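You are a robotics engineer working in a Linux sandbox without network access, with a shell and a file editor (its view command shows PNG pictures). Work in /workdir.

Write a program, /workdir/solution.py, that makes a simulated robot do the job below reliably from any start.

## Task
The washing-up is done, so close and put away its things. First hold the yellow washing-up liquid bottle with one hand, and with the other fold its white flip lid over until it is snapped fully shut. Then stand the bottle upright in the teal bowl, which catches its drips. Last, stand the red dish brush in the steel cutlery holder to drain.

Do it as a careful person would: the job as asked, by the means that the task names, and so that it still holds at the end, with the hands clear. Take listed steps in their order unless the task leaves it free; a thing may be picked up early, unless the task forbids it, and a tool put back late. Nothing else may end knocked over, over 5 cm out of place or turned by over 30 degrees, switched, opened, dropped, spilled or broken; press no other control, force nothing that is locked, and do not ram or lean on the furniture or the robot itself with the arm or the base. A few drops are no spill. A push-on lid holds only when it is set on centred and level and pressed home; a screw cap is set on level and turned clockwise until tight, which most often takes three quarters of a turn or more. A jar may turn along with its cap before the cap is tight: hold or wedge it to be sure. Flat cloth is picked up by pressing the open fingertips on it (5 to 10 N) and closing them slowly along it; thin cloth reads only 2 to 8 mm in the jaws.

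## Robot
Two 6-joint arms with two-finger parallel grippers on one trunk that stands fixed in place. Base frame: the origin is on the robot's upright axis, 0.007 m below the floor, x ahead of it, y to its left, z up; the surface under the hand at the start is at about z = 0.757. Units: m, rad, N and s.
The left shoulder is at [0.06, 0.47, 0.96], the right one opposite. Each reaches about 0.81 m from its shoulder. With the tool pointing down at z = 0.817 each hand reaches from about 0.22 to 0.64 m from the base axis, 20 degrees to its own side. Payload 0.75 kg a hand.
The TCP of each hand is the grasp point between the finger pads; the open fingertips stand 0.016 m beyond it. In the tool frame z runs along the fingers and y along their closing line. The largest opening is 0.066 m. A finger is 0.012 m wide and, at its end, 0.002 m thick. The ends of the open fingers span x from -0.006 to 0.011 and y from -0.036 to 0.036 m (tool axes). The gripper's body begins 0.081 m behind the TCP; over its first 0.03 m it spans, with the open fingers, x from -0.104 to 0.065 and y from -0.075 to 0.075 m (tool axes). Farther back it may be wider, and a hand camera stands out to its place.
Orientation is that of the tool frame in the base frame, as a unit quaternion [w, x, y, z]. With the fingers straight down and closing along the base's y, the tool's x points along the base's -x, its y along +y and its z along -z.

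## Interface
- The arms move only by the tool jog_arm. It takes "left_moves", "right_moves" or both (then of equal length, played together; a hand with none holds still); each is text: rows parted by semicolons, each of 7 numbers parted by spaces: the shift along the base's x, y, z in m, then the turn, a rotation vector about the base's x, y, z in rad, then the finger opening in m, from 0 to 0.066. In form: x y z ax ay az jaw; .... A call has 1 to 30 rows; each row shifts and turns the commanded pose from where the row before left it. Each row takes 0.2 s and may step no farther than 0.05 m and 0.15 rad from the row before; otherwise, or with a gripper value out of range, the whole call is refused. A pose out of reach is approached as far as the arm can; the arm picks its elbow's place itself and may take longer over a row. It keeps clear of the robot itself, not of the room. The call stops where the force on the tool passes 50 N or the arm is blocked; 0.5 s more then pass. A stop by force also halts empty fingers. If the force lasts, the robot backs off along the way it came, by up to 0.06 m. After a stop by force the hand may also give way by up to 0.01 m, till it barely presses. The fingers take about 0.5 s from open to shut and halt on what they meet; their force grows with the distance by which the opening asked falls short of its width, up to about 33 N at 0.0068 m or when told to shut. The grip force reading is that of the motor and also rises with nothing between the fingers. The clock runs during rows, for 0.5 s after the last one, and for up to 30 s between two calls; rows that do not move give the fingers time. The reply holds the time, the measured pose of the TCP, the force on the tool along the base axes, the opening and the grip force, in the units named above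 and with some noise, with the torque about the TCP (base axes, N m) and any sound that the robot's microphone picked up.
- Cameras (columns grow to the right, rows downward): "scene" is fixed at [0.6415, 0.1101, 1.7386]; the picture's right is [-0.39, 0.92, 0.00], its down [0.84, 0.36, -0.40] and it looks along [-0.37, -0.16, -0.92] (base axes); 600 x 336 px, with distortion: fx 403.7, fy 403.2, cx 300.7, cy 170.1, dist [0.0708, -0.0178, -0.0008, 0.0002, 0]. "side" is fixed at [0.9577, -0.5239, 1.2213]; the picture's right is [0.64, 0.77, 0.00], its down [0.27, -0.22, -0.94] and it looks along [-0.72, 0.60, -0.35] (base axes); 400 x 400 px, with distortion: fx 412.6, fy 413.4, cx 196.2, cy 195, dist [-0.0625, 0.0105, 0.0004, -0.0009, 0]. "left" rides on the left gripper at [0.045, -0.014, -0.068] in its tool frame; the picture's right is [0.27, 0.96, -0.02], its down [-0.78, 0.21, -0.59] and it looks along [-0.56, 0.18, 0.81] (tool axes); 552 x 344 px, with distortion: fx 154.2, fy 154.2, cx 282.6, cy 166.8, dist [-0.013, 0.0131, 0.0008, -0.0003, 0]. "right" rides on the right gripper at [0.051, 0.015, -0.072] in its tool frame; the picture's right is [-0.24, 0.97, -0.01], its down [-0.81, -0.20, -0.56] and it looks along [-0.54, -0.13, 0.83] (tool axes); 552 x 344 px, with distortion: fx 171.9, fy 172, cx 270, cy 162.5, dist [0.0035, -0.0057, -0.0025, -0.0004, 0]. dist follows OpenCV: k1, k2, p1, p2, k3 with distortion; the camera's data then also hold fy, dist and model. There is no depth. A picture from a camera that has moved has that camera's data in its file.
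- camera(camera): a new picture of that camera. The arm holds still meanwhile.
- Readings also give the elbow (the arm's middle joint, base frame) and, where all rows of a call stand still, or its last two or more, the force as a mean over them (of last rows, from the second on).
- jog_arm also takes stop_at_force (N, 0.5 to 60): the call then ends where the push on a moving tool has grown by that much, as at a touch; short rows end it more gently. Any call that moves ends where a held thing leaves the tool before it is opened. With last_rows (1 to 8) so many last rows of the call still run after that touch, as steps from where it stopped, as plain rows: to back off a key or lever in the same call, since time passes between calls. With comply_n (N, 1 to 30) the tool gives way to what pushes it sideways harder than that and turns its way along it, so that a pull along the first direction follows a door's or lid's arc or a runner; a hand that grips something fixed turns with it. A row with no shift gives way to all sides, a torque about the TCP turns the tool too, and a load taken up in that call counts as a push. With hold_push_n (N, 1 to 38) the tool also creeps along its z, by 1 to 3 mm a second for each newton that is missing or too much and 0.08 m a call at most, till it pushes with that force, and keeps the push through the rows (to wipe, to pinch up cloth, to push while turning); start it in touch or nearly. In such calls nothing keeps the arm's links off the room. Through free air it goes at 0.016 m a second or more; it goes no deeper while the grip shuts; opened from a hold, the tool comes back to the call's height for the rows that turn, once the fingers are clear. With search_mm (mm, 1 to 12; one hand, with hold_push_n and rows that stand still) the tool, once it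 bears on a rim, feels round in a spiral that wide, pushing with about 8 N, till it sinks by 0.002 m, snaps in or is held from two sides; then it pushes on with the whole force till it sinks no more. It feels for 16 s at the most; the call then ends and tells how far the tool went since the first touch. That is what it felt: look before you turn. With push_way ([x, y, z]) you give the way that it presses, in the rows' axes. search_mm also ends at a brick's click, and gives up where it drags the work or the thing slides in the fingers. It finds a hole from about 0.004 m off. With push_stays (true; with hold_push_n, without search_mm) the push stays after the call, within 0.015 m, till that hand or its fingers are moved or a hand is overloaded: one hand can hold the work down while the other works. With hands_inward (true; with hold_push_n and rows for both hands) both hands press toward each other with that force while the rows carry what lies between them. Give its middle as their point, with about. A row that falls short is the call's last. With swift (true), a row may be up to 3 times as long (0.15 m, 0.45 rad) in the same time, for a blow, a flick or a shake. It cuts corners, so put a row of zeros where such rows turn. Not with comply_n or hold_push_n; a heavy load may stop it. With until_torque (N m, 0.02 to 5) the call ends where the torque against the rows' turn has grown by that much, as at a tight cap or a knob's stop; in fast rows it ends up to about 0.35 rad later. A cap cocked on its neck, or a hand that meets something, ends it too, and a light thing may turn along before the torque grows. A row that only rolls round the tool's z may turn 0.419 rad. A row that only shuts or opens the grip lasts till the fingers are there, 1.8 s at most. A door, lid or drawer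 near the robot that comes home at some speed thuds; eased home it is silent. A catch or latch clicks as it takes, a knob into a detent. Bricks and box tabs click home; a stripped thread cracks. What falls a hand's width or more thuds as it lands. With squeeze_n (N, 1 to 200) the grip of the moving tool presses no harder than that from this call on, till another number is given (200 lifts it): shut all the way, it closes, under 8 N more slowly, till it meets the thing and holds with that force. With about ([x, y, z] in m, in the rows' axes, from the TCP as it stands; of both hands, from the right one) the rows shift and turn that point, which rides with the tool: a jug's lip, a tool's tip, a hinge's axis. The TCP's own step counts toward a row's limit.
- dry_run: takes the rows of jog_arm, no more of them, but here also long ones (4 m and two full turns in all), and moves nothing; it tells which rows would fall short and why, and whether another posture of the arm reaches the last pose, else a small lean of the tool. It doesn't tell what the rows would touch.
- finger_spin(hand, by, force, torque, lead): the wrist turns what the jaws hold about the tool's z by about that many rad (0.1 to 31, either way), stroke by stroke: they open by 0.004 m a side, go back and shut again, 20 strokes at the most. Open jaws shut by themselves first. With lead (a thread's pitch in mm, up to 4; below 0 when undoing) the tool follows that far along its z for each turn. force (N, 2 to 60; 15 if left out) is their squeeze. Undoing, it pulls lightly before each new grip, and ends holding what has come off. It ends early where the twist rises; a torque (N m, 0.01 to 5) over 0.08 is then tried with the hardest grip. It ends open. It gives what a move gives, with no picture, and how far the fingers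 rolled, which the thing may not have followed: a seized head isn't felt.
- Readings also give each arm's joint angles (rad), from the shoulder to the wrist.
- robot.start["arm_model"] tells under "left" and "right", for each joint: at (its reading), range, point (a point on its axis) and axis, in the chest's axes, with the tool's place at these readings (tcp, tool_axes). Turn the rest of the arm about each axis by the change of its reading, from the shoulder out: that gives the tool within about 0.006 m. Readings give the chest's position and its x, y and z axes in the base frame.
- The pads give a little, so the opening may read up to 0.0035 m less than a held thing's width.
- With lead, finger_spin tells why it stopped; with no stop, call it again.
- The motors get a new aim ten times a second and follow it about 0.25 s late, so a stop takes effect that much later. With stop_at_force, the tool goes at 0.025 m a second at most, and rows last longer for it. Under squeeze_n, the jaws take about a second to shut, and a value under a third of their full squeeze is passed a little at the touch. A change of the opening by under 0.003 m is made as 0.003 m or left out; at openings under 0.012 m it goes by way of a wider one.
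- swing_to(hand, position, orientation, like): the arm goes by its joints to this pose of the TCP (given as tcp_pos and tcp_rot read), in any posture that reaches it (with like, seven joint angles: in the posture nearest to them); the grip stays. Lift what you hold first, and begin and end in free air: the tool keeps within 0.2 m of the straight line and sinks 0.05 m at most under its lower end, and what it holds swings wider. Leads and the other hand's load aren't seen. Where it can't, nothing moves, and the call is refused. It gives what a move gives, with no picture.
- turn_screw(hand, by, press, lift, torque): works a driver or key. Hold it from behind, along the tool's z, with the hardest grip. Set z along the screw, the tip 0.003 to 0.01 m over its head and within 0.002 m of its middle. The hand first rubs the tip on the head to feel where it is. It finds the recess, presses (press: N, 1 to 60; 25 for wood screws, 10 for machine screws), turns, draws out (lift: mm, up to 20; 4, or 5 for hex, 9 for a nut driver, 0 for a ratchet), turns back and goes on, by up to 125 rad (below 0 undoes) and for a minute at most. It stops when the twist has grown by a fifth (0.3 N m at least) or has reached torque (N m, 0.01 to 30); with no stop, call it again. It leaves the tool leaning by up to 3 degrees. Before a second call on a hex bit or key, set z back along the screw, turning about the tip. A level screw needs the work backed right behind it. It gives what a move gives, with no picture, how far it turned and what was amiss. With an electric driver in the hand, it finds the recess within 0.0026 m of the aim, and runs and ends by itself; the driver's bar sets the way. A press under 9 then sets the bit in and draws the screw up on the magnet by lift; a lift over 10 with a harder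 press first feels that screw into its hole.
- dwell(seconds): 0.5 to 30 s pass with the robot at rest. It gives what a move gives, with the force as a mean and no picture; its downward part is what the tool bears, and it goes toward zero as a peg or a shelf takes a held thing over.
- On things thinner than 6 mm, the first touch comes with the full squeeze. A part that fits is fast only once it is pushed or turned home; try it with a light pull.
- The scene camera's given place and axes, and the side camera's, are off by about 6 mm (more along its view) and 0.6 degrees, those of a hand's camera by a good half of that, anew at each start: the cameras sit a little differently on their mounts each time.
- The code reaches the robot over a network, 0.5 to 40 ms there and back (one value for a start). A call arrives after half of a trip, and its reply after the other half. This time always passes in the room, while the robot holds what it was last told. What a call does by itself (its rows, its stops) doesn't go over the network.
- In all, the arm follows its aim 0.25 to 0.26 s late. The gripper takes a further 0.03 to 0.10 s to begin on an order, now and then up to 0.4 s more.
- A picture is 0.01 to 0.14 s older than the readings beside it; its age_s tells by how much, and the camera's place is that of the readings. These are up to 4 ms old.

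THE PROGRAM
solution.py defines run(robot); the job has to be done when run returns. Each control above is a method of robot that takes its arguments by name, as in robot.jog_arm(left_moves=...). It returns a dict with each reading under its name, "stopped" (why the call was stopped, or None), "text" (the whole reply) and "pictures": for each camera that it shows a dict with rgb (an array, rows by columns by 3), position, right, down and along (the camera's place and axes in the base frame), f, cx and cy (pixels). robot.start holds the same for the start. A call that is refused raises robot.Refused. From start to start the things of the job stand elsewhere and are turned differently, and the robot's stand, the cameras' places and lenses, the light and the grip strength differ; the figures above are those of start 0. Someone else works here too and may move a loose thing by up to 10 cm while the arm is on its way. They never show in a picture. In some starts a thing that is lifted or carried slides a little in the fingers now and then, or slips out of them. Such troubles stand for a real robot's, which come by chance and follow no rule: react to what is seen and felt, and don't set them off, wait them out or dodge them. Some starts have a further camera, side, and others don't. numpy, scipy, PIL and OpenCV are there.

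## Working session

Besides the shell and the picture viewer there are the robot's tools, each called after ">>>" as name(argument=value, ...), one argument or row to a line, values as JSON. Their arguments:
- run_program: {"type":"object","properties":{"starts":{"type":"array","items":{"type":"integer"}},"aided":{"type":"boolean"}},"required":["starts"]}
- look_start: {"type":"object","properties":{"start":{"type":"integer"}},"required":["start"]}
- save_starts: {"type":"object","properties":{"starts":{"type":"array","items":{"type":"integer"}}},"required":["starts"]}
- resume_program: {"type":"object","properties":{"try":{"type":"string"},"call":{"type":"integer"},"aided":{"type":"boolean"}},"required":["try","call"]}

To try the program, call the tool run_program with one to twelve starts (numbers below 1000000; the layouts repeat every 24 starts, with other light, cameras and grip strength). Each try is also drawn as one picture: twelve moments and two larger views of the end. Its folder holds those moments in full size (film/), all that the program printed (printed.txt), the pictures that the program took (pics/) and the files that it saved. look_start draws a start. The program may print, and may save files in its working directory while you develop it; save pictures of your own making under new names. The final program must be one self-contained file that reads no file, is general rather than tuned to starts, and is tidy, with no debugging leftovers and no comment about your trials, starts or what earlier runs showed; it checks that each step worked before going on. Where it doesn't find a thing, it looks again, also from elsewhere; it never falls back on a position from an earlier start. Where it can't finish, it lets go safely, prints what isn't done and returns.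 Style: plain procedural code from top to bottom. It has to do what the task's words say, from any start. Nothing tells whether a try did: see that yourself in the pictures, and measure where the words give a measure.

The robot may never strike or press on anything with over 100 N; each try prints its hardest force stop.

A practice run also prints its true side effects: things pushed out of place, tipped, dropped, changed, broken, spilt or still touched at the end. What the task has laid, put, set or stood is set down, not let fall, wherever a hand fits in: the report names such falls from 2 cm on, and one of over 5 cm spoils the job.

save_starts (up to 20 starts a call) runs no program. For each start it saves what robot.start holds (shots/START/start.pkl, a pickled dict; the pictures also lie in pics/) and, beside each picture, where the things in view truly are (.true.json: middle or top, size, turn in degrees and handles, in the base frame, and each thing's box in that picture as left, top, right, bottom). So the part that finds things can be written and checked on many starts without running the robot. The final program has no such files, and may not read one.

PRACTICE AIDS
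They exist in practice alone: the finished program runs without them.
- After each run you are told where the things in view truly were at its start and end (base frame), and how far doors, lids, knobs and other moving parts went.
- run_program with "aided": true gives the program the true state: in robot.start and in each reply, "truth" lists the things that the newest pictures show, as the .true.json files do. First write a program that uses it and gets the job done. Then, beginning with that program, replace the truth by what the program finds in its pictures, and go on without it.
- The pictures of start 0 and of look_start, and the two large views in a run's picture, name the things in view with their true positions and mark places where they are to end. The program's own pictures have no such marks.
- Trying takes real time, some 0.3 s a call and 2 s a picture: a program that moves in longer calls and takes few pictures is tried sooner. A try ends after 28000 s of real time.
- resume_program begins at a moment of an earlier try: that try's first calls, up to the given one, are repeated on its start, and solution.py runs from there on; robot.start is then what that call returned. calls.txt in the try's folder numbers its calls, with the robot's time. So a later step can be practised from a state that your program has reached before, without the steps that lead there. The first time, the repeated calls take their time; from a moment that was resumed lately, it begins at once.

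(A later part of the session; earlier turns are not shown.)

View /workdir/pics/a.png

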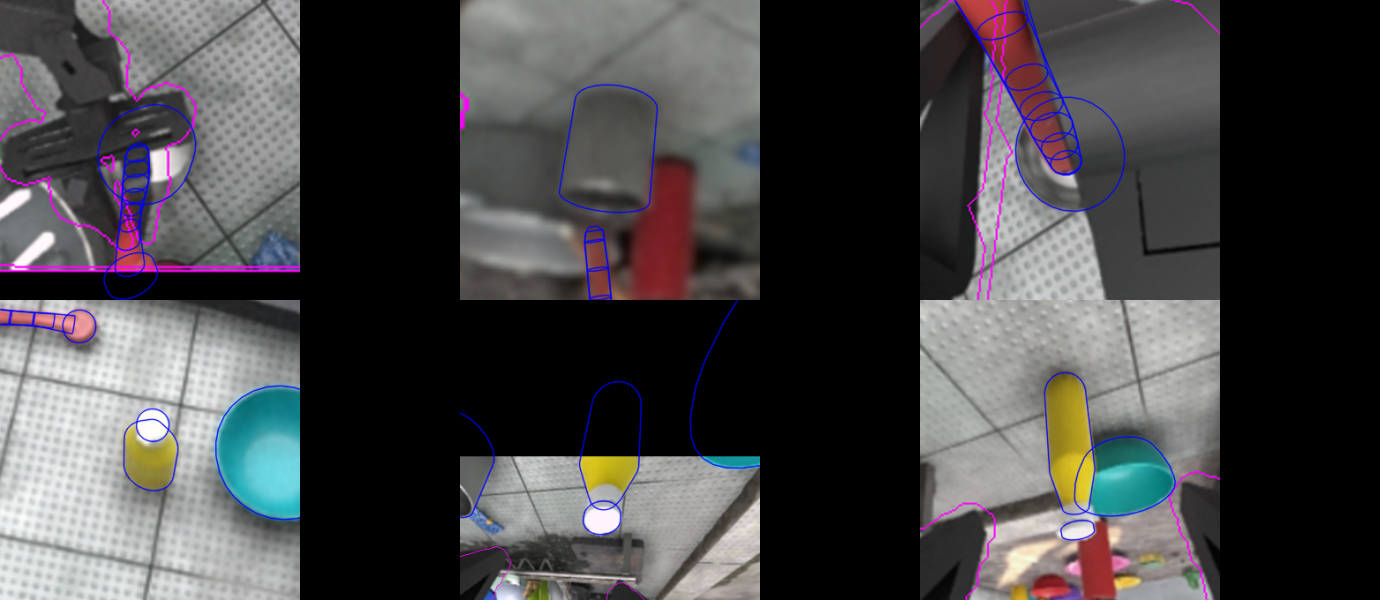

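```bash
cd /workdir; wc -l src/*.py; cat src/p1_geometry.py src/p2_things.py
```

```text
  140 src/p1_geometry.py
   83 src/p2_things.py
  377 src/p3_vision.py
  171 src/p4_planning.py
  144 src/p5_moving.py
  220 src/p6_task.py
 1135 total
"""Shuts the washing-up liquid, stands it in the bowl and stands the brush in the cutlery holder.

Poses are 4 x 4 matrices in the base frame; most helpers also take stacks of them.
All that is known about the robot and the counter is kept in the dict `job`.
"""
from contextlib import suppress
from itertools import product

import cv2
import numpy as np
from scipy import ndimage
from scipy.spatial.transform import Rotation

X, Y, Z = np.eye(3)
DEG = np.pi / 180
inv = np.linalg.inv
norm = np.linalg.norm


# ---------------------------------------------------------------- geometry

def shift(offset):
    offset = np.asarray(offset, float)
    pose = np.tile(np.eye(4), offset.shape[:-1] + (1, 1))
    pose[..., :3, 3] = offset
    return pose


def turn(axis, angle=1.0):
    vector = np.multiply.outer(angle, axis)
    pose = shift(0 * vector)
    matrices = Rotation.from_rotvec(vector.reshape(-1, 3)).as_matrix()
    pose[..., :3, :3] = matrices.reshape(vector.shape + (3,))
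    return pose


def origin(pose):
    return pose[..., :3, 3]


def apply(pose, points):
    return points @ np.swapaxes(pose[..., :3, :3], -1, -2) + pose[..., None, :3, 3]


def step_between(start, end):
    """The shift and the rotation vector, in base axes, that lead from one pose to the other."""
    rotation = Rotation.from_matrix(end[:3, :3] @ start[:3, :3].T)
    return np.r_[origin(end) - origin(start), rotation.as_rotvec()]


def stepped(pose, step, part=1.0):
    place = origin(pose) + np.multiply.outer(part, step[:3])
    return shift(place) @ turn(step[3:], part) @ shift(-origin(pose)) @ pose


def line(*corners):
    """Closely spaced poses along straight lines through the given ones."""
    poses = [corners[0][None]]
    for start, end in zip(corners, corners[1:]):
        step = step_between(start, end)
        count = int(max(norm(step[:3]) / 0.015, norm(step[3:]) / 0.06)) + 1
        poses.append(stepped(start, step, np.arange(1, count + 1) / count))
    return np.concatenate(poses)


def wrap(angle):
    return (angle + np.pi) % (2 * np.pi) - np.pi


def bearing(vector):
    return np.arctan2(vector[..., 1], vector[..., 0])


def aim(heading, pitch, roll=0.0):
    """The tool pointing along a heading and pitched down; at no roll its camera is underneath."""
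    return turn(Z, heading) @ turn(Y, pitch + np.pi / 2) @ turn(Z, roll)


# ---------------------------------------------------------------- the arms

HANDS = ("left", "right")
OTHER = {"left": "right", "right": "left"}
SHOULDER = {"left": np.array([0.06, 0.47, 0.96]), "right": np.array([0.06, -0.47, 0.96])}
JOINT_SENSE = {"left": np.array([-1, 1, 1, -1, 1, -1]), "right": np.ones(6)}
JOINT_LOW = np.array([-3.0, -1.75, 0.1, -2.95, -1.75, -2.95])
JOINT_HIGH = np.array([3.0, 1.2, 3.05, 2.95, 2.12, 2.95])
UPPER_ARM = np.array([0.05955, 0.0, 0.3])
FOREARM = 0.3
HAND_LENGTH = 0.1997
OPEN = 0.066


def elbow_pose(hand, joints):
    upper = shift(SHOULDER[hand]) @ turn(Z, joints[..., 0]) @ turn(Y, joints[..., 1])
    return upper @ shift(UPPER_ARM) @ turn(Y, joints[..., 2] - np.pi / 2)


def read_pose(hand, joints):
    """The tool's pose as the motors read it."""
    wrist = turn(X, joints[..., 3]) @ turn(Y, joints[..., 4]) @ turn(X, joints[..., 5])
    hand_end = shift(HAND_LENGTH * X) @ turn(Y, np.pi / 2)
    return elbow_pose(hand, joints) @ shift(FOREARM * X) @ wrist @ hand_end


def true_pose(errors, hand, joints):
    """The tool's pose, given by how much each joint's reading is off."""
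    return read_pose(hand, joints + errors[hand][:6])


def solve_joints(job, hand, tool, bend):
    """Joint readings that truly put the tool there, with the wrist bent down (1) or up (-1).

    Also tells which of the poses are within reach.
    """
    errors = job["errors"][hand]
    wrist = origin(tool) - HAND_LENGTH * tool[..., :3, 2] - SHOULDER[hand]
    upper = norm(UPPER_ARM)
    distance = norm(wrist, axis=-1)
    span = np.clip(distance, 0.1, upper + FOREARM - 0.004)
    rise = np.arcsin(wrist[..., 2] / distance)
    at_shoulder = np.arccos((upper**2 + span**2 - FOREARM**2) / (2 * upper * span))
    slope = np.arccos((FOREARM**2 + span**2 - upper**2) / (2 * FOREARM * span)) - rise
    lean = np.arctan2(UPPER_ARM[2], UPPER_ARM[0]) - rise - at_shoulder
    rest = turn(Y, -slope) @ turn(Z, -bearing(wrist)) @ tool @ turn(Y, -np.pi / 2)
    joints = np.stack([
        bearing(wrist), lean, slope + np.pi / 2 - lean,
        np.arctan2(bend * rest[..., 1, 0], -bend * rest[..., 2, 0]),
        bend * np.arccos(np.clip(rest[..., 0, 0], -1, 1)),
        np.arctan2(bend * rest[..., 0, 1], bend * rest[..., 0, 2])], axis=-1) - errors[:6]
    return joints, (span == distance) & np.all((JOINT_LOW < joints) & (joints < JOINT_HIGH), -1)


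def joints_now(job, hand):
    return np.delete(job["reply"][hand + "_joint angles"], 2) * JOINT_SENSE[hand]


def tool_now(job, hand):
    return true_pose(job["errors"], hand, joints_now(job, hand))


# ---------------------------------------------------------------- shapes

def solid(*profile):
    """Points on an upright solid of oval rings: (height, half width along x, along y) in mm."""
    angles = np.arange(0, 360, 12) * DEG
    return np.array([(a * np.cos(t), b * np.sin(t), z) for z, a, b in profile for t in angles]) / 1000


# Balls are rows of x, y, z and radius. The brush lies bristles down with its head toward +x.
HANDLE = np.array([
    [-125, -120, -110, -80, -50, -20, 10, 40, 65, 90], [0] * 10,
    [8.9, 7.8, 10.1, 12.4, 15.9, 22.1, 29.5, 35.1, 36.9, 33.2],
    [5.2, 10.4, 11.7, 12.4, 12.5, 10.8, 8.6, 8.1, 9.3, 11.7]]).T / 1000
HANDLE_RINGS = [ball[:3] + ball[3] * solid((0, 750, 1000))[::2, ::-1] for ball in HANDLE]
UNIT_BALL = solid((-900, 450, 450), (-350, 950, 950), (350, 950, 950), (900, 450, 450))[::3]

# The convex parts that make up each thing's outline, from the middle of its underside.
PARTS = {
    "bottle": [solid((0, 16, 22.5), (9, 25, 31.5), (116, 25, 31.5), (157, 13, 17), (162, 14, 14))],
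    "bowl": [solid((0, 37, 37), (18, 60, 60), (37, 69, 69), (56, 75, 75), (75.5, 77.7, 77.7))],
    "brush": [np.vstack(HANDLE_RINGS[i:i + 3]) for i in range(len(HANDLE) - 2)]
    + [solid((26.7, 20.4, 20.4), (34.7, 20.4, 20.4), (41.7, 10, 10)) + 0.0973 * X],
    "holder": [solid((0, 48, 48), (115, 50, 50))],
}
BALLS = {
    "bottle": np.array([[0, 0, 30, 32], [0, 0, 65, 32], [0, 0, 100, 32], [0, 0, 135, 25],
                        [0, 0, 172, 19]]) / 1000,
    "brush": np.vstack([HANDLE, [0.099, 0, 0.02, 0.027]]),
}
RADIUS = {"bowl": 0.078, "holder": 0.049}
HEIGHT = {"bowl": 0.075, "holder": 0.114}
HOME = {"bottle": "bowl", "brush": "holder"}
FLOOR = {"bowl": 0.007, "holder": 0.004}
COLOURS = {"bottle": (55, 0.5), "bowl": (180, 0.5), "brush": (0, 0.4)}  # hue, saturation
NECK = 0.15
HINGE = np.array([0.017, 0.0, 0.183])  # the lid opens toward the bottle's +x
LID_RADIUS = 0.017
PLATFORM_FRONT, PLATFORM_TOP = 0.185, 0.835  # the robot's own platform


def lid_pose(bottle, angle):
    return bottle @ shift(HINGE) @ turn(Y, angle) @ shift([-0.0175, 0, 0.003])


def thing_balls(job, name, pose):
    balls = BALLS[name]
    if name == "bottle":
        balls = np.vstack([balls, np.r_[origin(lid_pose(np.eye(4), job["lid"])), 0.02]])
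    return placed_balls(pose, balls)


def placed_balls(pose, balls):
    centres = apply(pose, balls[:, :3])
    return np.concatenate([centres, 0 * centres[..., :1] + balls[:, 3:]], -1)


def hand_balls(job, hand, tool, opening):
    """Balls that cover the fingers, the gripper's body, the wrist and the camera."""
    finger = zip([11, 2, -9, -22, -39, -62], [6, 8, 10, 13, 19, 22])
    balls = [(3, side * (500 * opening + r - 3), z, r) for z, r in finger for side in (-1, 1)]
    balls += [(0, -55, -97, 24), (0, 55, -97, 24), (0, 0, -115, 36), (0, 0, -160, 38),
              (0, 0, -200, 38), (-55, 0, -112, 28), (-88, 0, -110, 28),
              (*(1000 * job["lens"][hand] - 10 * Z), 23)]
    return placed_balls(tool, np.array(balls) / 1000)


def arm_balls(job, hand, joints, opening):
    forearm = np.array([(x, 0, 0, 0.038) for x in np.linspace(0, FOREARM - 0.05, 6)])
    return np.concatenate([hand_balls(job, hand, true_pose(job["errors"], hand, joints), opening),
                           placed_balls(elbow_pose(hand, joints), forearm)], -2)


def put_away_poses(job, name, headings, lean=22 * DEG):
    """The bottle upright in the bowl, or the brush leaning head up in the holder."""
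    home = HOME[name]
    floor = shift(origin(job["things"][home]) + FLOOR[home] * Z) @ turn(Z, headings)
    if name == "bottle":
        return floor
    chord = HANDLE[6] - HANDLE[0]
    raised = turn(Y, np.arctan2(chord[2], chord[0]) - np.pi / 2 + lean) @ shift(-HANDLE[0, :3])
    return floor @ shift([-np.tan(lean) * HEIGHT[home] / 2, 0, 0.002]) @ raised
```

```bash
cd /workdir; cat src/p3_vision.py
```

```text
# ---------------------------------------------------------------- pictures

def white_balanced(rgb):
    greys = rgb[(rgb.min(-1) > 70) & (rgb.max(-1) < 245) & (rgb.min(-1) > 0.7 * rgb.max(-1))]
    cast = np.median(greys / greys.mean(1, keepdims=True), 0) if len(greys) > 1000 else 1
    return rgb / cast


def colour_patches(rgb, name):
    """Where the picture has the thing's colour, and the edge points with their outward normals."""
    red, green, blue = cv2.split(rgb)
    hue, saturation, _ = cv2.split(cv2.cvtColor(rgb / 255, cv2.COLOR_RGB2HSV))
    tint = {"bottle": np.minimum(red, green) - blue, "bowl": np.minimum(green, blue) - red,
            "brush": red - np.maximum(green, blue)}[name]
    own_hue, vivid = COLOURS[name]
    likely = (abs(wrap((hue - own_hue) * DEG)) < 21 * DEG) & (saturation > 0.6 * vivid) & (tint > 20)
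    sure = ndimage.binary_propagation(likely & (saturation > vivid), mask=likely)
    peak = cv2.dilate(np.where(sure, tint, 0), np.ones((5, 5)))
    level = np.where(peak > 0, np.maximum(tint, 0) - peak / 2, -10)
    mask = ndimage.binary_fill_holes(level > 0)
    soft = cv2.GaussianBlur(mask.astype(np.float32), (0, 0), 1.5)
    outward = -np.dstack(np.gradient(soft)[::-1])
    edges = []
    for axis in (0, 1):
        row, col = np.nonzero(np.diff(mask, axis=axis))
        part = level[row, col] / (level[row, col] - level[row + 1 - axis, col + axis])
        normals = outward[row, col] / (norm(outward[row, col], axis=1, keepdims=True) + 1e-9)
        edges.append(np.c_[col + part * axis, row + part * (1 - axis), normals])
    return mask, np.vstack(edges)


def white_patches(rgb):
    usual, brightest = np.percentile(rgb.min(-1), [60, 99.9])
    return ndimage.binary_dilation(rgb.min(-1) > 0.25 * usual + 0.75 * brightest, iterations=2)


def edge_directions(rgb):
    """Complex picture: twice the angle of each edge's normal, with a size of up to 1."""
    slope = cv2.Sobel(rgb, cv2.CV_32F, 1, 0) / 8 + 1j * cv2.Sobel(rgb, cv2.CV_32F, 0, 1) / 8
    doubled = ndimage.gaussian_filter((slope**2).mean(-1), 0.7)
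    return doubled / (ndimage.gaussian_filter((abs(slope)**2).mean(-1), 1.5) + 16)


def make_view(job, camera, picture):
    """A picture without lens distortion, with its edges and the posture of the robot."""
    lens = np.array([[picture["f"], 0, picture["cx"]],
                     [0, picture.get("fy", picture["f"]), picture["cy"]], [0, 0, 1]], float)
    distortion = np.array(picture.get("dist", np.zeros(5)), float)
    rgb = np.asarray(picture["rgb"], np.float32)
    maps = cv2.initUndistortRectifyMap(lens, distortion, None, lens, rgb.shape[1::-1], cv2.CV_32F)
    inside = cv2.remap(np.ones(rgb.shape[:2]), *maps, cv2.INTER_LINEAR) > 0.99
    rgb = cv2.remap(rgb, *maps, cv2.INTER_LINEAR, borderMode=cv2.BORDER_REPLICATE)
    rgb = cv2.GaussianBlur(white_balanced(rgb), (0, 0), 0.5)
    pose = shift(picture["position"])
    pose[:3, :3] = Rotation.from_matrix(
        np.c_[picture["right"], picture["down"], picture["along"]]).as_matrix()
    view = {"camera": camera, "lens": lens, "given pose": pose, "inside": inside, "rgb": rgb,
            "joints": {hand: joints_now(job, hand) for hand in HANDS},
            "opening": {hand: job["reply"][hand + "_opening"] for hand in HANDS},
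            "patches": {name: colour_patches(rgb, name) for name in COLOURS},
            "white": white_patches(rgb), "directions": edge_directions(rgb)}
    place_view(job, view)
    return view


def camera_pose(errors, view):
    camera = view["camera"]
    mount = shift(errors[camera][-6:-3]) @ turn(errors[camera][-3:])
    if camera not in HANDS:
        return view["given pose"] @ mount
    joints = view["joints"][camera]
    tool_error = true_pose(errors, camera, joints) @ inv(read_pose(camera, joints))
    return tool_error @ view["given pose"] @ mount


def place_view(job, view):
    """Works out where the camera truly was and which pixels the arms leave clear."""
    view["pose"] = camera_pose(job["errors"], view)
    arms = [arm_balls(job, hand, view["joints"][hand], view["opening"][hand]) for hand in HANDS]
    view["clear"] = view["inside"] & ~balls_mask(view, np.vstack(arms))


def project(view, points, pose=None):
    """Pixels of points in the base frame, and how many pixels a metre spans there."""
    local = apply(inv(view["pose"] if pose is None else pose), points)
    scale = np.diag(view["lens"])[:2] / np.maximum(local[..., 2:], 0.005)
    return local[..., :2] * scale + view["lens"][:2, 2], scale[..., 0]


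def sample(image, pixels):
    """The image's values at these pixels; zero outside it."""
    col, row = np.moveaxis(np.round(pixels).astype(int), -1, 0)
    inside = (0 <= row) & (row < image.shape[0]) & (0 <= col) & (col < image.shape[1])
    return image[row * inside, col * inside] * inside


def parts_mask(view, parts, border=0):
    mask = np.zeros(np.add(view["inside"].shape, 2 * border), np.uint8)
    for part in parts:
        part = part[apply(inv(view["pose"]), part)[:, 2] > 0.005]
        if len(part):
            pixels = np.round(project(view, part)[0] + border).astype(np.int32)
            cv2.fillConvexPoly(mask, cv2.convexHull(pixels), 1)
    return mask > 0


def balls_mask(view, balls):
    ahead = apply(inv(view["pose"]), balls[:, :3])[:, 2] > balls[:, 3]
    return parts_mask(view, [ball[:3] + (ball[3] + 0.002) * UNIT_BALL for ball in balls[ahead]])


# ---------------------------------------------------------------- fitting outlines

def match_outline(view, name, pose, reach):
    """Pairs coloured edges with points of the thing's outline that face the same way."""
    pixels = [project(view, apply(pose, part))[0] for part in PARTS[name]]
    blur = 1 + 0.001 * view["lens"][0, 0] / norm(middle(name, pose) - origin(view["pose"]))
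    reach = reach * blur
    low, high = np.vstack(pixels).min(0) - reach, np.vstack(pixels).max(0) + reach
    edges = view["patches"][name][1]
    edges = edges[np.all((low < edges[:, :2]) & (edges[:, :2] < high), 1)]
    edges = edges[sample(view["clear"], edges[:, :2])]
    if name == "bottle":
        edges = edges[~sample(view["white"], edges[:, :2])]
    seen, facing = np.hsplit(edges[::len(edges) // 160 + 1], 2)
    least, distance = np.full((2, len(seen)), np.inf)
    points, normals = np.zeros((len(seen), 3)), np.zeros((len(seen), 2))
    for part, corners in zip(PARTS[name], pixels):
        first = cv2.convexHull(corners.astype(np.float32), returnPoints=False)[:, 0]
        second = np.roll(first, -1)
        sides = corners[second] - corners[first]
        lengths = norm(sides, axis=1, keepdims=True) + 1e-9
        outward = sides[:, ::-1] * [1, -1] / lengths
        gaps = seen @ outward.T - np.sum(outward * corners[first], 1)
        side = np.where(facing @ outward.T > 0.7, gaps, -np.inf).argmax(1)
        offset = seen - corners[first[side]]
        along = np.clip(np.sum(offset * sides[side], 1, keepdims=True) / lengths[side]**2, 0, 1)
        offset = offset - along * sides[side]
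        cost = np.sum(offset * outward[side], 1) + abs(np.sum(offset * (sides / lengths)[side], 1))
        better = cost < least
        points[better] = (part[first[side]] * (1 - along) + part[second[side]] * along)[better]
        normals[better], least[better] = outward[side][better], cost[better]
        distance[better] = norm(offset[better], axis=1)
    near = (distance < reach) & (points[:, 2] < NECK)  # the cap hides the top of the neck
    return points[near], seen[near], normals[near] / blur


def fit_outlines(views, unpack, spread, tolerances):
    """Robust least squares on the outlines, with a tolerance (pixels) that narrows step by step.

    unpack turns the unknowns into camera poses and things' poses; spread is how far each
    unknown is expected to lie from zero.
    """
    def misfit(values):
        cameras, poses = unpack(values * spread)
        return np.concatenate([
            np.sum(normals * (project(views[i], apply(poses[name], points), cameras[i])[0] - seen), 1)
            for i, name, points, seen, normals in matches])

    values, unit = np.zeros(len(spread)), np.eye(len(spread))
    for tolerance in tolerances:
        cameras, poses = unpack(values * spread)
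        matches = [(i, name, *match_outline({**view, "pose": cameras[i]}, name, pose, 4 * tolerance))
                   for i, view in enumerate(views) for name, pose in poses.items()]
        gaps = misfit(values)
        slopes = np.array([misfit(values + 1e-4 * way) - gaps for way in unit]) / 1e-4
        weighted = slopes / (tolerance**2 + gaps**2)
        values = values - np.linalg.solve(weighted @ slopes.T + unit, weighted @ gaps + values)
    return values * spread


def middle(name, pose):
    return apply(pose, np.vstack(PARTS[name])).mean(-2)


def fit_pose(views, name, guess, spread, tolerances=(6, 4, 3, 2, 1.5, 1, 0.7, 0.7)):
    centre = shift(middle(name, guess))

    def unpack(step):
        return [view["pose"] for view in views], {name: stepped(centre, step) @ inv(centre) @ guess}

    return unpack(fit_outlines(views, unpack, spread, tolerances))[1][name]


def agreement(job, views, name, pose):
    """For each view, the shares of the outline that are seen there and that are plainly missing."""
    shares = []
    for view in views:
        border = 100
        mask = parts_mask(view, [apply(pose, part) for part in PARTS[name]], border)
        rims = cv2.findContours(mask.astype(np.uint8), cv2.RETR_EXTERNAL, cv2.CHAIN_APPROX_NONE)[0]
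        outline = np.vstack(rims)[::2, 0] - border if rims else np.full((1, 2), -border)
        _, edges, normals = match_outline(view, name, pose, 1.5)
        spacing = 2 + len(outline) / 80
        seen = norm(outline[:, None] - edges, axis=2).min(1, initial=np.inf) < spacing
        covered = [view["patches"][other][0] for other in COLOURS if other != name]
        if "holder" in job["things"]:
            covered.append(parts_mask(view, [apply(job["things"]["holder"], PARTS["holder"][0])]))
        if name == "bottle":
            lid_reach = 20 + 32 * np.sin(job["lid"] / 2)
            top = solid((160, 19, 19), (190, lid_reach, lid_reach))
            covered += [parts_mask(view, [apply(pose, top)]), view["white"]]
        plain = sample(view["clear"] & ~np.any(covered, 0), outline)
        shares.append((seen.mean(), (plain & ~seen).mean()))
    return np.transpose(shares)


# ---------------------------------------------------------------- finding things

STANDING = np.array([0.05, 0.05, 0.0003, 0.001, 0.001, 0.6])  # spread of a pose on the counter
IN_HAND = np.array([0.01, 0.01, 0.01, 0.1, 0.1, 0.1])
ANYHOW = np.array([0.03, 0.03, 0.02, 0.3, 0.3, 0.3])
WORK_LOW, WORK_HIGH = np.array([0.17, -0.56]), np.array([0.8, 0.56])  # what the arms can reach


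def guesses(job, view, name, fallen):
    """Rough poses for the thing, from the view's larger patches of its colour."""
    labels, _ = ndimage.label(view["patches"][name][0])
    sizes = np.bincount(labels.ravel())[1:]
    height = 0.025 if fallen or name == "brush" else 0.06
    for label in np.argsort(-sizes)[:5]:
        row, col = np.nonzero(labels == label + 1)
        rays = np.c_[col, row, np.ones(len(row))] @ (view["pose"][:3, :3] @ inv(view["lens"])).T
        if sizes[label] < 40 or rays[:, 2].max() > -0.1:
            continue
        eye = origin(view["pose"])
        spots = eye + rays * (job["counter"] + height - eye[2]) / rays[:, 2:]
        centre = spots.mean(0)
        widths, axes = np.linalg.eigh(np.cov(spots[:, :2].T))
        if np.any(centre[:2] < WORK_LOW) or np.any(centre[:2] > WORK_HIGH) or widths[1] < 0.009**2:
            continue
        at = shift(centre) @ turn(Z, bearing(axes[:, 1]))
        if not fallen:
            for heading in {"bowl": [0], "bottle": [0, 90], "brush": [0, 180]}[name]:
                yield at @ turn(Z, heading * DEG) @ shift(-height * Z)
        elif name == "bottle":
            for heading, tilt in product((0, 180), (90, 50)):
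                yield at @ turn(Z, heading * DEG) @ turn(Y, tilt * DEG) @ shift(-0.07 * Z)
        elif name == "brush":
            for heading, roll in product((0, 180), (0, 90, 180, 270)):
                yield at @ turn(Z, heading * DEG) @ turn(X, roll * DEG) @ shift(-height * Z)


def best_pose(job, views, name, poses):
    """The pose that the views bear out best and how well, from 0 (not at all) to 1."""
    best, best_support, quality = None, 0.15, 0.0
    for pose in poses:
        seen, missing = agreement(job, views, name, pose)
        if seen.sum() - missing.sum() > best_support and seen.max() > 0.3:
            best, best_support = pose, seen.sum() - missing.sum()
            quality = seen.sum() / (seen.sum() + missing.sum())
    return best, quality


def candidates(job, views, name):
    """Lists of fitted poses for the thing, the likeliest explanations first."""
    if job["held"] and job["held"]["name"] == name:
        tool, grip = tool_now(job, job["held"]["hand"]), job["held"]["grip"]
        for twists in ([0], [-50, -30, -15, 15, 30, 50]):
            yield [fit_pose(views, name, tool @ turn(Y, twist * DEG) @ inv(grip), IN_HAND)
                   for twist in twists]
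        return
    last = [job["things"][name]] if name in job["things"] else []
    yield [fit_pose(views, name, pose, STANDING) for pose in last]
    yield search(job, views, name, fallen=False)
    if job["calibrated"] and name in HOME:
        yield [fit_pose(views, name, pose, ANYHOW) for pose in last]
        if HOME[name] in job["things"]:
            yield [fit_pose(views, name, pose, ANYHOW)
                   for pose in put_away_poses(job, name, np.arange(0, 360, 30) * DEG, 33 * DEG)]
        yield search(job, views, name, fallen=True)


def search(job, views, name, fallen):
    """Takes the best fit of each single view and fits it to all the views."""
    spread, poses = ANYHOW if fallen else STANDING, []
    for view in views:
        fits = [fit_pose([view], name, guess, spread, (8, 5, 3, 2, 1))
                for guess in guesses(job, view, name, fallen)]
        pose, _ = best_pose(job, [view], name, fits)
        if pose is not None:
            poses.append(fit_pose(views, name, pose, spread))
    return poses


def find_coloured(job, views, name):
    found, quality = None, 0.55
    for poses in candidates(job, views, name):
        rival, rival_quality = best_pose(job, views, name, poses)
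        if rival_quality > quality + 0.05:
            found, quality = rival, rival_quality
        if quality > 0.87:
            break
    return found


def disc_scores(views, discs, radius, thickness=0.0):
    """How well edges in the views run along the outline of each of these discs."""
    angles = np.arange(0, 360, 12) * DEG
    ring = apply(discs, radius * np.c_[np.cos(angles), np.sin(angles), 0 * angles])
    scores = 0
    for view in views:
        sight = origin(view["pose"]) - ring
        axis = discs[:, None, :3, 2]
        near_side = np.sum(sight * (ring - origin(discs)[:, None]), -1, keepdims=True)
        face = -np.sign(near_side * np.sum(sight * axis, -1, keepdims=True))
        pixels = project(view, ring + face * axis * thickness / 2)[0]
        flat = project(view, ring)[0] @ [1, 1j]
        tangent = np.roll(flat, 1, -1) - np.roll(flat, -1, -1)
        edges = sample(view["directions"] * view["clear"], pixels)
        scores = scores - np.real(edges * np.exp(-2j * np.angle(tangent))).mean(-1)
    return scores


def grid(*axes):
    return np.stack(np.meshgrid(*axes), -1).reshape(-1, len(axes))


def find_holder(job, views):
    """The steel holder has no colour of its own, so it is found by the circle of its rim."""
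    def scores(spots):
        rims = disc_scores(views, shift(spots + HEIGHT["holder"] * Z), RADIUS["holder"] - 0.002)
        if "holder" in job["things"]:
            rims += 0.4 * (norm(spots - origin(job["things"]["holder"]), axis=1) < 0.008)
        return rims

    coarse = grid(*map(np.arange, WORK_LOW, WORK_HIGH, [0.005] * 2), [job["counter"]])
    nearby = grid(*[np.linspace(-0.003, 0.003, 5)] * 2, [0])
    fine = np.vstack(coarse[np.argsort(-scores(coarse))[:20], None] + nearby)
    marks = scores(fine)
    return shift(fine[marks.argmax()]) if marks.max() > 0.6 + 0.35 * len(views) else None


def find_lid(job, views):
    """Sets which way the lid points, and with it the bottle's turn, and how far it is open."""
    twists, angles = grid(np.arange(-180, 180, 4), np.arange(0, 151, 5)).T * DEG
    bottles = job["things"]["bottle"] @ turn(Z, twists)
    change = np.minimum(abs(twists) + abs(angles - job["lid"]), 1)
    best = np.argmax(disc_scores(views, lid_pose(bottles, angles), LID_RADIUS, 0.006) - change / 2)
    job["things"]["bottle"], job["lid"] = bottles[best], angles[best]


def find_things(job, views, names):
    """Updates the poses of these things and returns the names of those that were not found."""
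    missing = []
    for name in names:
        pose = find_holder(job, views) if name == "holder" else find_coloured(job, views, name)
        if pose is None:
            missing.append(name)
        else:
            job["things"][name] = pose
    return missing


def calibrate(job, views):
    """Fits the errors of joints and camera mounts, the counter's height and the things' places."""
    names = [name for name in COLOURS if name in job["things"]]
    arm = np.r_[np.array([1, 1, 1, 3, 1.5, 3]) * DEG, [0.003] * 3, [0.3 * DEG] * 3]
    spread = np.r_[arm, arm, [0.007] * 3, [0.6 * DEG] * 3, 0.01, [0.03, 0.03, 0.3] * len(names)]

    def unknowns(values):
        *cameras, rise, moves = np.split(values, [12, 24, 30, 31])
        errors = dict(zip((*HANDS, "scene"), cameras))
        poses = {name: shift([x, y, rise[0]]) @ job["things"][name] @ turn(Z, angle)
                 for name, (x, y, angle) in zip(names, moves.reshape(-1, 3))}
        return errors, poses, job["counter"] + rise[0]

    def unpack(values):
        errors, poses, _ = unknowns(values)
        return [camera_pose(errors, view) for view in views], poses

    values = fit_outlines(views, unpack, spread, (10, 8, 6, 4, 3, 2, 1.5, 1, 1, 0.7, 0.7, 0.7))
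    job["errors"], job["things"], job["counter"] = unknowns(values)
    for view in views:
        place_view(job, view)
```

```bash
cd /workdir; cat src/p4_planning.py src/p5_moving.py
```

```text
# ---------------------------------------------------------------- planning

WORK_MIDDLE = np.array([0.42, 0.0, 0.82])  # where both hands reach well
JAW = {"bottle": OPEN, "brush": 0.045}  # the opening with which a thing is approached
MARGINS = (0.02, 0.008)  # room to leave around things: ample if possible, else tight


def headroom(job, balls, ignored, margin):
    """How far each ball is above the counter, the platform or the thing that stands below it."""
    columns = [(*SHOULDER[hand][:2], 0.09, 1.0) for hand in HANDS]
    for name, pose in job["things"].items():
        if name in RADIUS:
            columns.append((*origin(pose)[:2], RADIUS[name], origin(pose)[2] + HEIGHT[name]))
        elif name != ignored:
            columns += [(x, y, r, z + r) for x, y, z, r in thing_balls(job, name, pose)]
    x, y, z, radius = np.moveaxis(balls, -1, 0)
    ground = np.where(x - radius < PLATFORM_FRONT + margin, PLATFORM_TOP + margin, job["counter"])
    for column_x, column_y, width, top in columns:
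        over = np.hypot(x - column_x, y - column_y) < radius + width + margin
        ground = np.maximum(ground, over * (top + margin))
    return z - radius - ground


def gap_between(balls, others):
    """For each set of balls, the least gap to the other balls."""
    distances = norm(balls[..., None, :3] - others[:, :3], axis=-1)
    return (distances - balls[..., 3:] - others[:, 3]).min((-2, -1))


def resting_arm(job, hand):
    return arm_balls(job, hand, joints_now(job, hand), job["jaw"][hand])


def postures(job, plan, tools):
    """The joints for these tool poses and how awkward each is (infinite where it can't be).

    A plan names the hand, the bend of its wrist, its opening, the thing that it may touch and
    the margin to keep from all else.
    """
    joints, possible = solve_joints(job, plan["hand"], tools, plan["bend"])
    ahead, sideways, upward = np.moveaxis(tools[..., :3, 2], -1, 0)
    possible &= abs(joints[..., 4]) > 0.22  # a straight wrist can't follow a path
    possible &= (ahead > 0.25) | (upward < -0.6)  # a low wrist stays on the robot's side
    balls = arm_balls(job, plan["hand"], joints[possible], plan["jaw"])
    possible[possible] = ((headroom(job, balls, plan["name"], plan["margin"]).min(-1) > 0)
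                          & (gap_between(balls, resting_arm(job, OTHER[plan["hand"]])) > 0))
    cost = (1.5 * sideways**2 + 3 * np.maximum(-ahead, 0)
            + 4 * np.maximum(0.45 - abs(joints[..., 4]), 0)
            + np.sum(np.maximum(abs(joints[..., [3, 5]]) - 1.5, 0), -1) / 2
            + 2 * np.maximum(abs(joints[..., 2] - 1.55) - 1, 0))
    return joints, np.where(possible, cost, np.inf)


def can_follow(job, plan, path):
    joints, cost = postures(job, plan, path)
    return np.isfinite(cost).all() and abs(np.diff(joints, axis=0)).max() < 0.35


def way_in(tool):
    """Corners of the way to a grip: down from above, then forward along the fingers."""
    behind = tool @ shift(-0.07 * Z)
    return shift(0.07 * Z) @ behind, behind, tool


def grips(name):
    """Tool poses in the thing's own frame, each with how much less it is to be preferred."""
    if name == "bottle":
        heading, pitch = grid(np.arange(0, 360, 8), [0, 10, 18]).T * DEG
        poses = shift(NECK * Z) @ aim(heading, pitch) @ shift([-0.003, 0, 0.002])
        return poses, 3 * abs(pitch - 10 * DEG)
    end, tilt, lean, shallow = grid([0, 180], np.arange(-30, 31, 15), np.arange(0, 360, 15), [0, 1]).T
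    poses = (shift(HANDLE[7, :3]) @ turn(X, lean * DEG) @ aim(end * DEG, (90 + tilt) * DEG)
             @ shift(np.outer(shallow, -0.008 * Z) - 0.003 * X))
    return poses, abs(tilt) / 40 + abs(np.sin(2 * lean * DEG)) + shallow


def plan_grips(job, name, margin):
    """Yields every way in which a hand can take the thing where it is."""
    poses, costs = grips(name)
    tools = job["things"][name] @ poses
    for hand, bend in product(HANDS, (1, -1)):
        plan = {"hand": hand, "bend": bend, "name": name, "jaw": JAW[name], "margin": margin}
        joints, awkward = postures(job, plan, tools)
        for i in np.flatnonzero(np.isfinite(awkward)):
            if can_follow(job, plan, line(*way_in(tools[i]))):
                yield {**plan, "grip": poses[i], "joints": joints[i], "cost": costs[i] + awkward[i]}


def carrying_path(job, plan, goal):
    """Tool poses that lift the thing no higher than needed and end above the goal."""
    name, grip = plan["name"], plan["grip"]
    tools = line(job["things"][name] @ grip, goal @ grip)
    balls = np.concatenate([thing_balls(job, name, tools @ inv(grip)),
                            hand_balls(job, plan["hand"], tools, plan["jaw"])], 1)
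    needed = np.maximum(0.012 - headroom(job, balls, name, 0.018).min(1), 0)
    needed = np.minimum(np.maximum.accumulate(needed), np.maximum.accumulate(needed[::-1])[::-1])
    apart = abs(np.subtract.outer(*[np.arange(len(tools))] * 2))
    lift = np.max(needed - 0.02 * np.maximum(apart - 1, 0), 1)
    lifted = shift(np.outer(lift, Z)) @ tools
    return np.concatenate([line(tools[0], lifted[0]), lifted[1:]])


def plan_carrying(job, plans, goals, goal_costs):
    """The easiest pair of a grip and a goal for which the whole way is free, or None."""
    options = []
    for plan in plans:
        joints, awkward = postures(job, plan, goals @ plan["grip"])
        costs = plan["cost"] + goal_costs + awkward + 0.2 * abs(joints - plan["joints"]).sum(1)
        options += [(costs[i], plan, goals[i]) for i in np.flatnonzero(np.isfinite(costs))]
    for _, plan, goal in sorted(options, key=lambda option: option[0])[:1000]:
        path = carrying_path(job, plan, goal)
        down_and_out = line(path[-1], *way_in(goal @ plan["grip"])[::-1])
        if can_follow(job, plan, np.concatenate([path, down_and_out])):
            return {**plan, "goal": goal, "path": path}
    return None


def plan_transfer(job, name, goals, goal_costs):
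    for margin in MARGINS:
        plan = plan_carrying(job, plan_grips(job, name, margin), goals, goal_costs)
        if plan:
            return plan
    return None


def folding_way(bottle, slant, pitch):
    """Corners for the shut fingertips: in under the open lid and with it round the hinge."""
    angles = np.array([45, -3, -5, 20, 50, 80, 110, 135, 145]) * DEG
    radii = np.array([110, 70, 40, 30, 28, 28, 28, 30, 32]) / 1000
    tips = HINGE + np.c_[radii * np.cos(angles), 0 * radii, radii * np.sin(angles)]
    return bottle @ shift(tips) @ aim(np.pi + slant, pitch) @ shift([-0.003, 0, -0.012])


def plan_pushes(job, hand):
    """Yields the ways in which this hand can fold the lid, with all that its arm sweeps."""
    for slant, pitch in grid([0, -12, 12, -24, 24, -35, 35, -45, 45], [48, 38]) * DEG:
        plan = {"hand": hand, "bend": 1, "name": "bottle", "jaw": 0.0, "margin": MARGINS[0]}
        path = line(*folding_way(job["things"]["bottle"], slant, pitch))
        if can_follow(job, plan, path):
            joints, awkward = postures(job, plan, path)
            yield {**plan, "angles": (slant, pitch), "cost": awkward.max() / 2 + 3 * slant**2 - pitch,
                   "sweep": np.vstack(arm_balls(job, hand, joints[::2], 0.0))}


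def plan_folding(job):
    """A hold for one hand and a push for the other that keep clear of each other, or None."""
    pushes = {hand: list(plan_pushes(job, hand)) for hand in HANDS}
    for margin in MARGINS:
        pairs = [(hold, push) for hold in plan_grips(job, "bottle", margin)
                 for push in pushes[OTHER[hold["hand"]]]]
        for hold, push in sorted(pairs, key=lambda pair: pair[0]["cost"] + pair[1]["cost"]):
            if gap_between(arm_balls(job, hold["hand"], hold["joints"], 0.03), push["sweep"]) > 0.015:
                return hold, push
    return None


def handier_poses(job, name):
    """Free places on the counter near the thing, rated by reach and by where an open lid points."""
    place = np.r_[middle(name, job["things"][name])[:2], job["counter"]]
    length, swerve, heading = grid([0, 0.04, 0.08, 0.14], [-45, 0, 45], np.arange(0, 360, 15)).T
    inward = turn(Z, bearing(WORK_MIDDLE - place) + swerve * DEG)[:, :3, 0]
    poses = shift(place + length[:, None] * inward) @ turn(Z, heading * DEG)
    to_shoulders = np.array([SHOULDER[hand] - origin(poses) for hand in HANDS])
    costs = 20 * length + 60 * np.maximum(norm(to_shoulders[..., :2], axis=-1).max(0) - 0.68, 0)
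    if not job["shut"]:
        costs += 5 * np.maximum(abs(wrap(bearing(to_shoulders) - heading * DEG)).min(0), 15 * DEG)
    free = headroom(job, thing_balls(job, name, poses), name, 0.012).min(1) > -0.01
    free &= (length > 0) | (swerve == 0)
    return poses[free], costs[free]


# ---------------------------------------------------------------- moving

# Friction makes each joint trail its command by about this much, so commands lead by as much.
FRICTION_LAG = np.array([0.18, 0.8, 0.4, 0.22, 0.22, 0.1]) * DEG


def command(job, control, **arguments):
    job["reply"] = getattr(job["robot"], control)(**arguments)
    job["clicked"] |= "click" in str(job["reply"].get("heard"))
    if job["reply"]["stopped"]:
        raise RuntimeError(f"the arm stopped: {job['reply']['stopped']}")


def jog(job, hand, steps, **options):
    rows = (" ".join(f"{value:.5f}" for value in (*step, job["jaw"][hand])) for step in steps)
    command(job, "jog_arm", **{hand + "_moves": "; ".join(rows)}, **options)


def set_jaw(job, hand, opening, squeeze=200):
    job["jaw"][hand] = opening
    jog(job, hand, np.zeros((2, 6)), squeeze_n=squeeze)


def bend_now(job, hand):
    return np.sign(joints_now(job, hand)[4] + job["errors"][hand][4])


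def move(job, hand, *corners):
    """Moves the tool along straight lines through these true poses."""
    path = line(tool_now(job, hand), *corners)[1:]
    path, _ = solve_joints(job, hand, path, bend_now(job, hand))
    for first in range(0, len(path), 30):
        targets = np.vstack([joints_now(job, hand), path[first:first + 30]])
        leads = [job["lead"][hand]]
        for change in np.diff(targets, axis=0):
            leads.append(np.clip(leads[-1] + 8 * change, -FRICTION_LAG, FRICTION_LAG))
        job["lead"][hand] = leads[-1]
        poses = read_pose(hand, targets + leads)
        jog(job, hand, map(step_between, poses, poses[1:]))


def move_exactly(job, hand, *corners):
    move(job, hand, *corners)
    for _ in range(3):
        if distance_between(tool_now(job, hand), corners[-1]) > 0.002:
            move(job, hand, corners[-1])


def distance_between(pose, other):
    return norm(origin(pose) - origin(other))


def swing(job, hand, goal):
    """Takes the empty hand to these joint readings, leaning the arm back on the way if need be."""
    def room(route):
        path = np.vstack([np.linspace(a, b, 16)[2:-1] for a, b in zip([start] + route, route)])
        balls = arm_balls(job, hand, path, job["jaw"][hand])
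        return min(headroom(job, balls, None, 0.02).min(),
                   gap_between(balls, resting_arm(job, OTHER[hand])).min(), 0.01)

    start, back = joints_now(job, hand), np.array([0, -0.3, 0, 0, 0, 0])
    routes = [goal], [start + back, goal], [goal + back, goal], [start + back, goal + back, goal]
    for joints in max(routes, key=room):
        pose = read_pose(hand, joints)
        job["lead"][hand] = np.clip(job["lead"][hand] + joints - joints_now(job, hand),
                                    -FRICTION_LAG, FRICTION_LAG)
        command(job, "swing_to", hand=hand, position=origin(pose).tolist(),
                orientation=np.roll(Rotation.from_matrix(pose[:3, :3]).as_quat(), 1).tolist(),
                like=np.insert(joints * JOINT_SENSE[hand], 2, 0).tolist())


def back_away(job, hand):
    """Draws a hand that is down among the things back along its fingers and up."""
    tool = tool_now(job, hand)
    rise = job["counter"] + 0.24 - origin(tool)[2]
    for back, up in ((0.07, rise), (0.07, 0.07), (0.04, rise), (0.07, 0), (0, rise), (0.04, 0)):
        corners = tool @ shift(-back * Z), shift(up * Z) @ tool @ shift(-back * Z)
        joints, possible = solve_joints(job, hand, line(tool, *corners), bend_now(job, hand))
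        if rise > 0 and possible[2:].all() and abs(np.diff(joints, axis=0)).max() < 0.35:
            move(job, hand, *corners)
            return


def stand_back(job, hand, point=WORK_MIDDLE):
    """Folds the arm up near its shoulder, out of the way, with its camera on the point."""
    back_away(job, hand)
    sight = point - SHOULDER[hand]
    pitch = np.arctan2(0.15 - sight[2], norm(sight[:2]) - 0.17) + 15 * DEG
    swing(job, hand, np.array([bearing(sight), -0.86, 2.33, 0, np.clip(pitch, 0.5, 1.4) + 0.1, 0]))


# ---------------------------------------------------------------- looking

def take_views(job, *cameras):
    command(job, "dwell", seconds=0.5)
    pictures = [job["robot"].camera(camera=camera)["pictures"][camera] for camera in cameras]
    return [make_view(job, camera, picture) for camera, picture in zip(cameras, pictures)]


def take_in(job, views, needed):
    """Updates all things from the views, for any of them may have been moved."""
    missing = find_things(job, views, ("holder", *COLOURS))
    if "bottle" not in missing and not job["shut"]:
        find_lid(job, views)
    held = job["held"]
    if held and held["name"] not in missing:
        held["grip"] = inv(job["things"][held["name"]]) @ tool_now(job, held["hand"])
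    for name in needed:
        if name in missing:
            raise RuntimeError(f"the {name} is not to be seen")


def look(job, *needed):
    take_in(job, take_views(job, "scene", *HANDS), needed)


def survey(job, needed):
    """Looks the counter over from many sides, each time from somewhat different places."""
    centre = WORK_MIDDLE + [-0.02, 0.05, -0.09][job["surveys"] % 3] * Y
    job["surveys"] += 1
    for hand in HANDS:
        stand_back(job, hand, centre)
    views = take_views(job, "scene", *HANDS)
    for hand in HANDS:
        facing = shift(centre) @ turn(Z, bearing(centre - SHOULDER[hand]))
        for back, up, *angles in ((0.15, 0.27, 0, 80, 60), (0.12, 0.23, 30, 55, 0),
                                  (0.12, 0.23, -30, 55, 0), (0.15, 0.27, 0, 80, -60)):
            tool = facing @ shift([-back, 0, up]) @ aim(*np.radians(angles))
            swing(job, hand, solve_joints(job, hand, tool, 1)[0])
            views += take_views(job, hand)
        stand_back(job, hand, centre)
    if not job["calibrated"]:
        missing = COLOURS
        for view in views:
            missing = find_things(job, [view], missing)
        calibrate(job, views)
        qualities = [best_pose(job, views, name, [pose])[1] for name, pose in job["things"].items()]
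        if len(qualities) < 2 or min(qualities) < 0.75:
            job["things"] = {}
            raise RuntimeError("the pictures do not agree with each other")
        job["calibrated"] = True
    take_in(job, views, needed)
```

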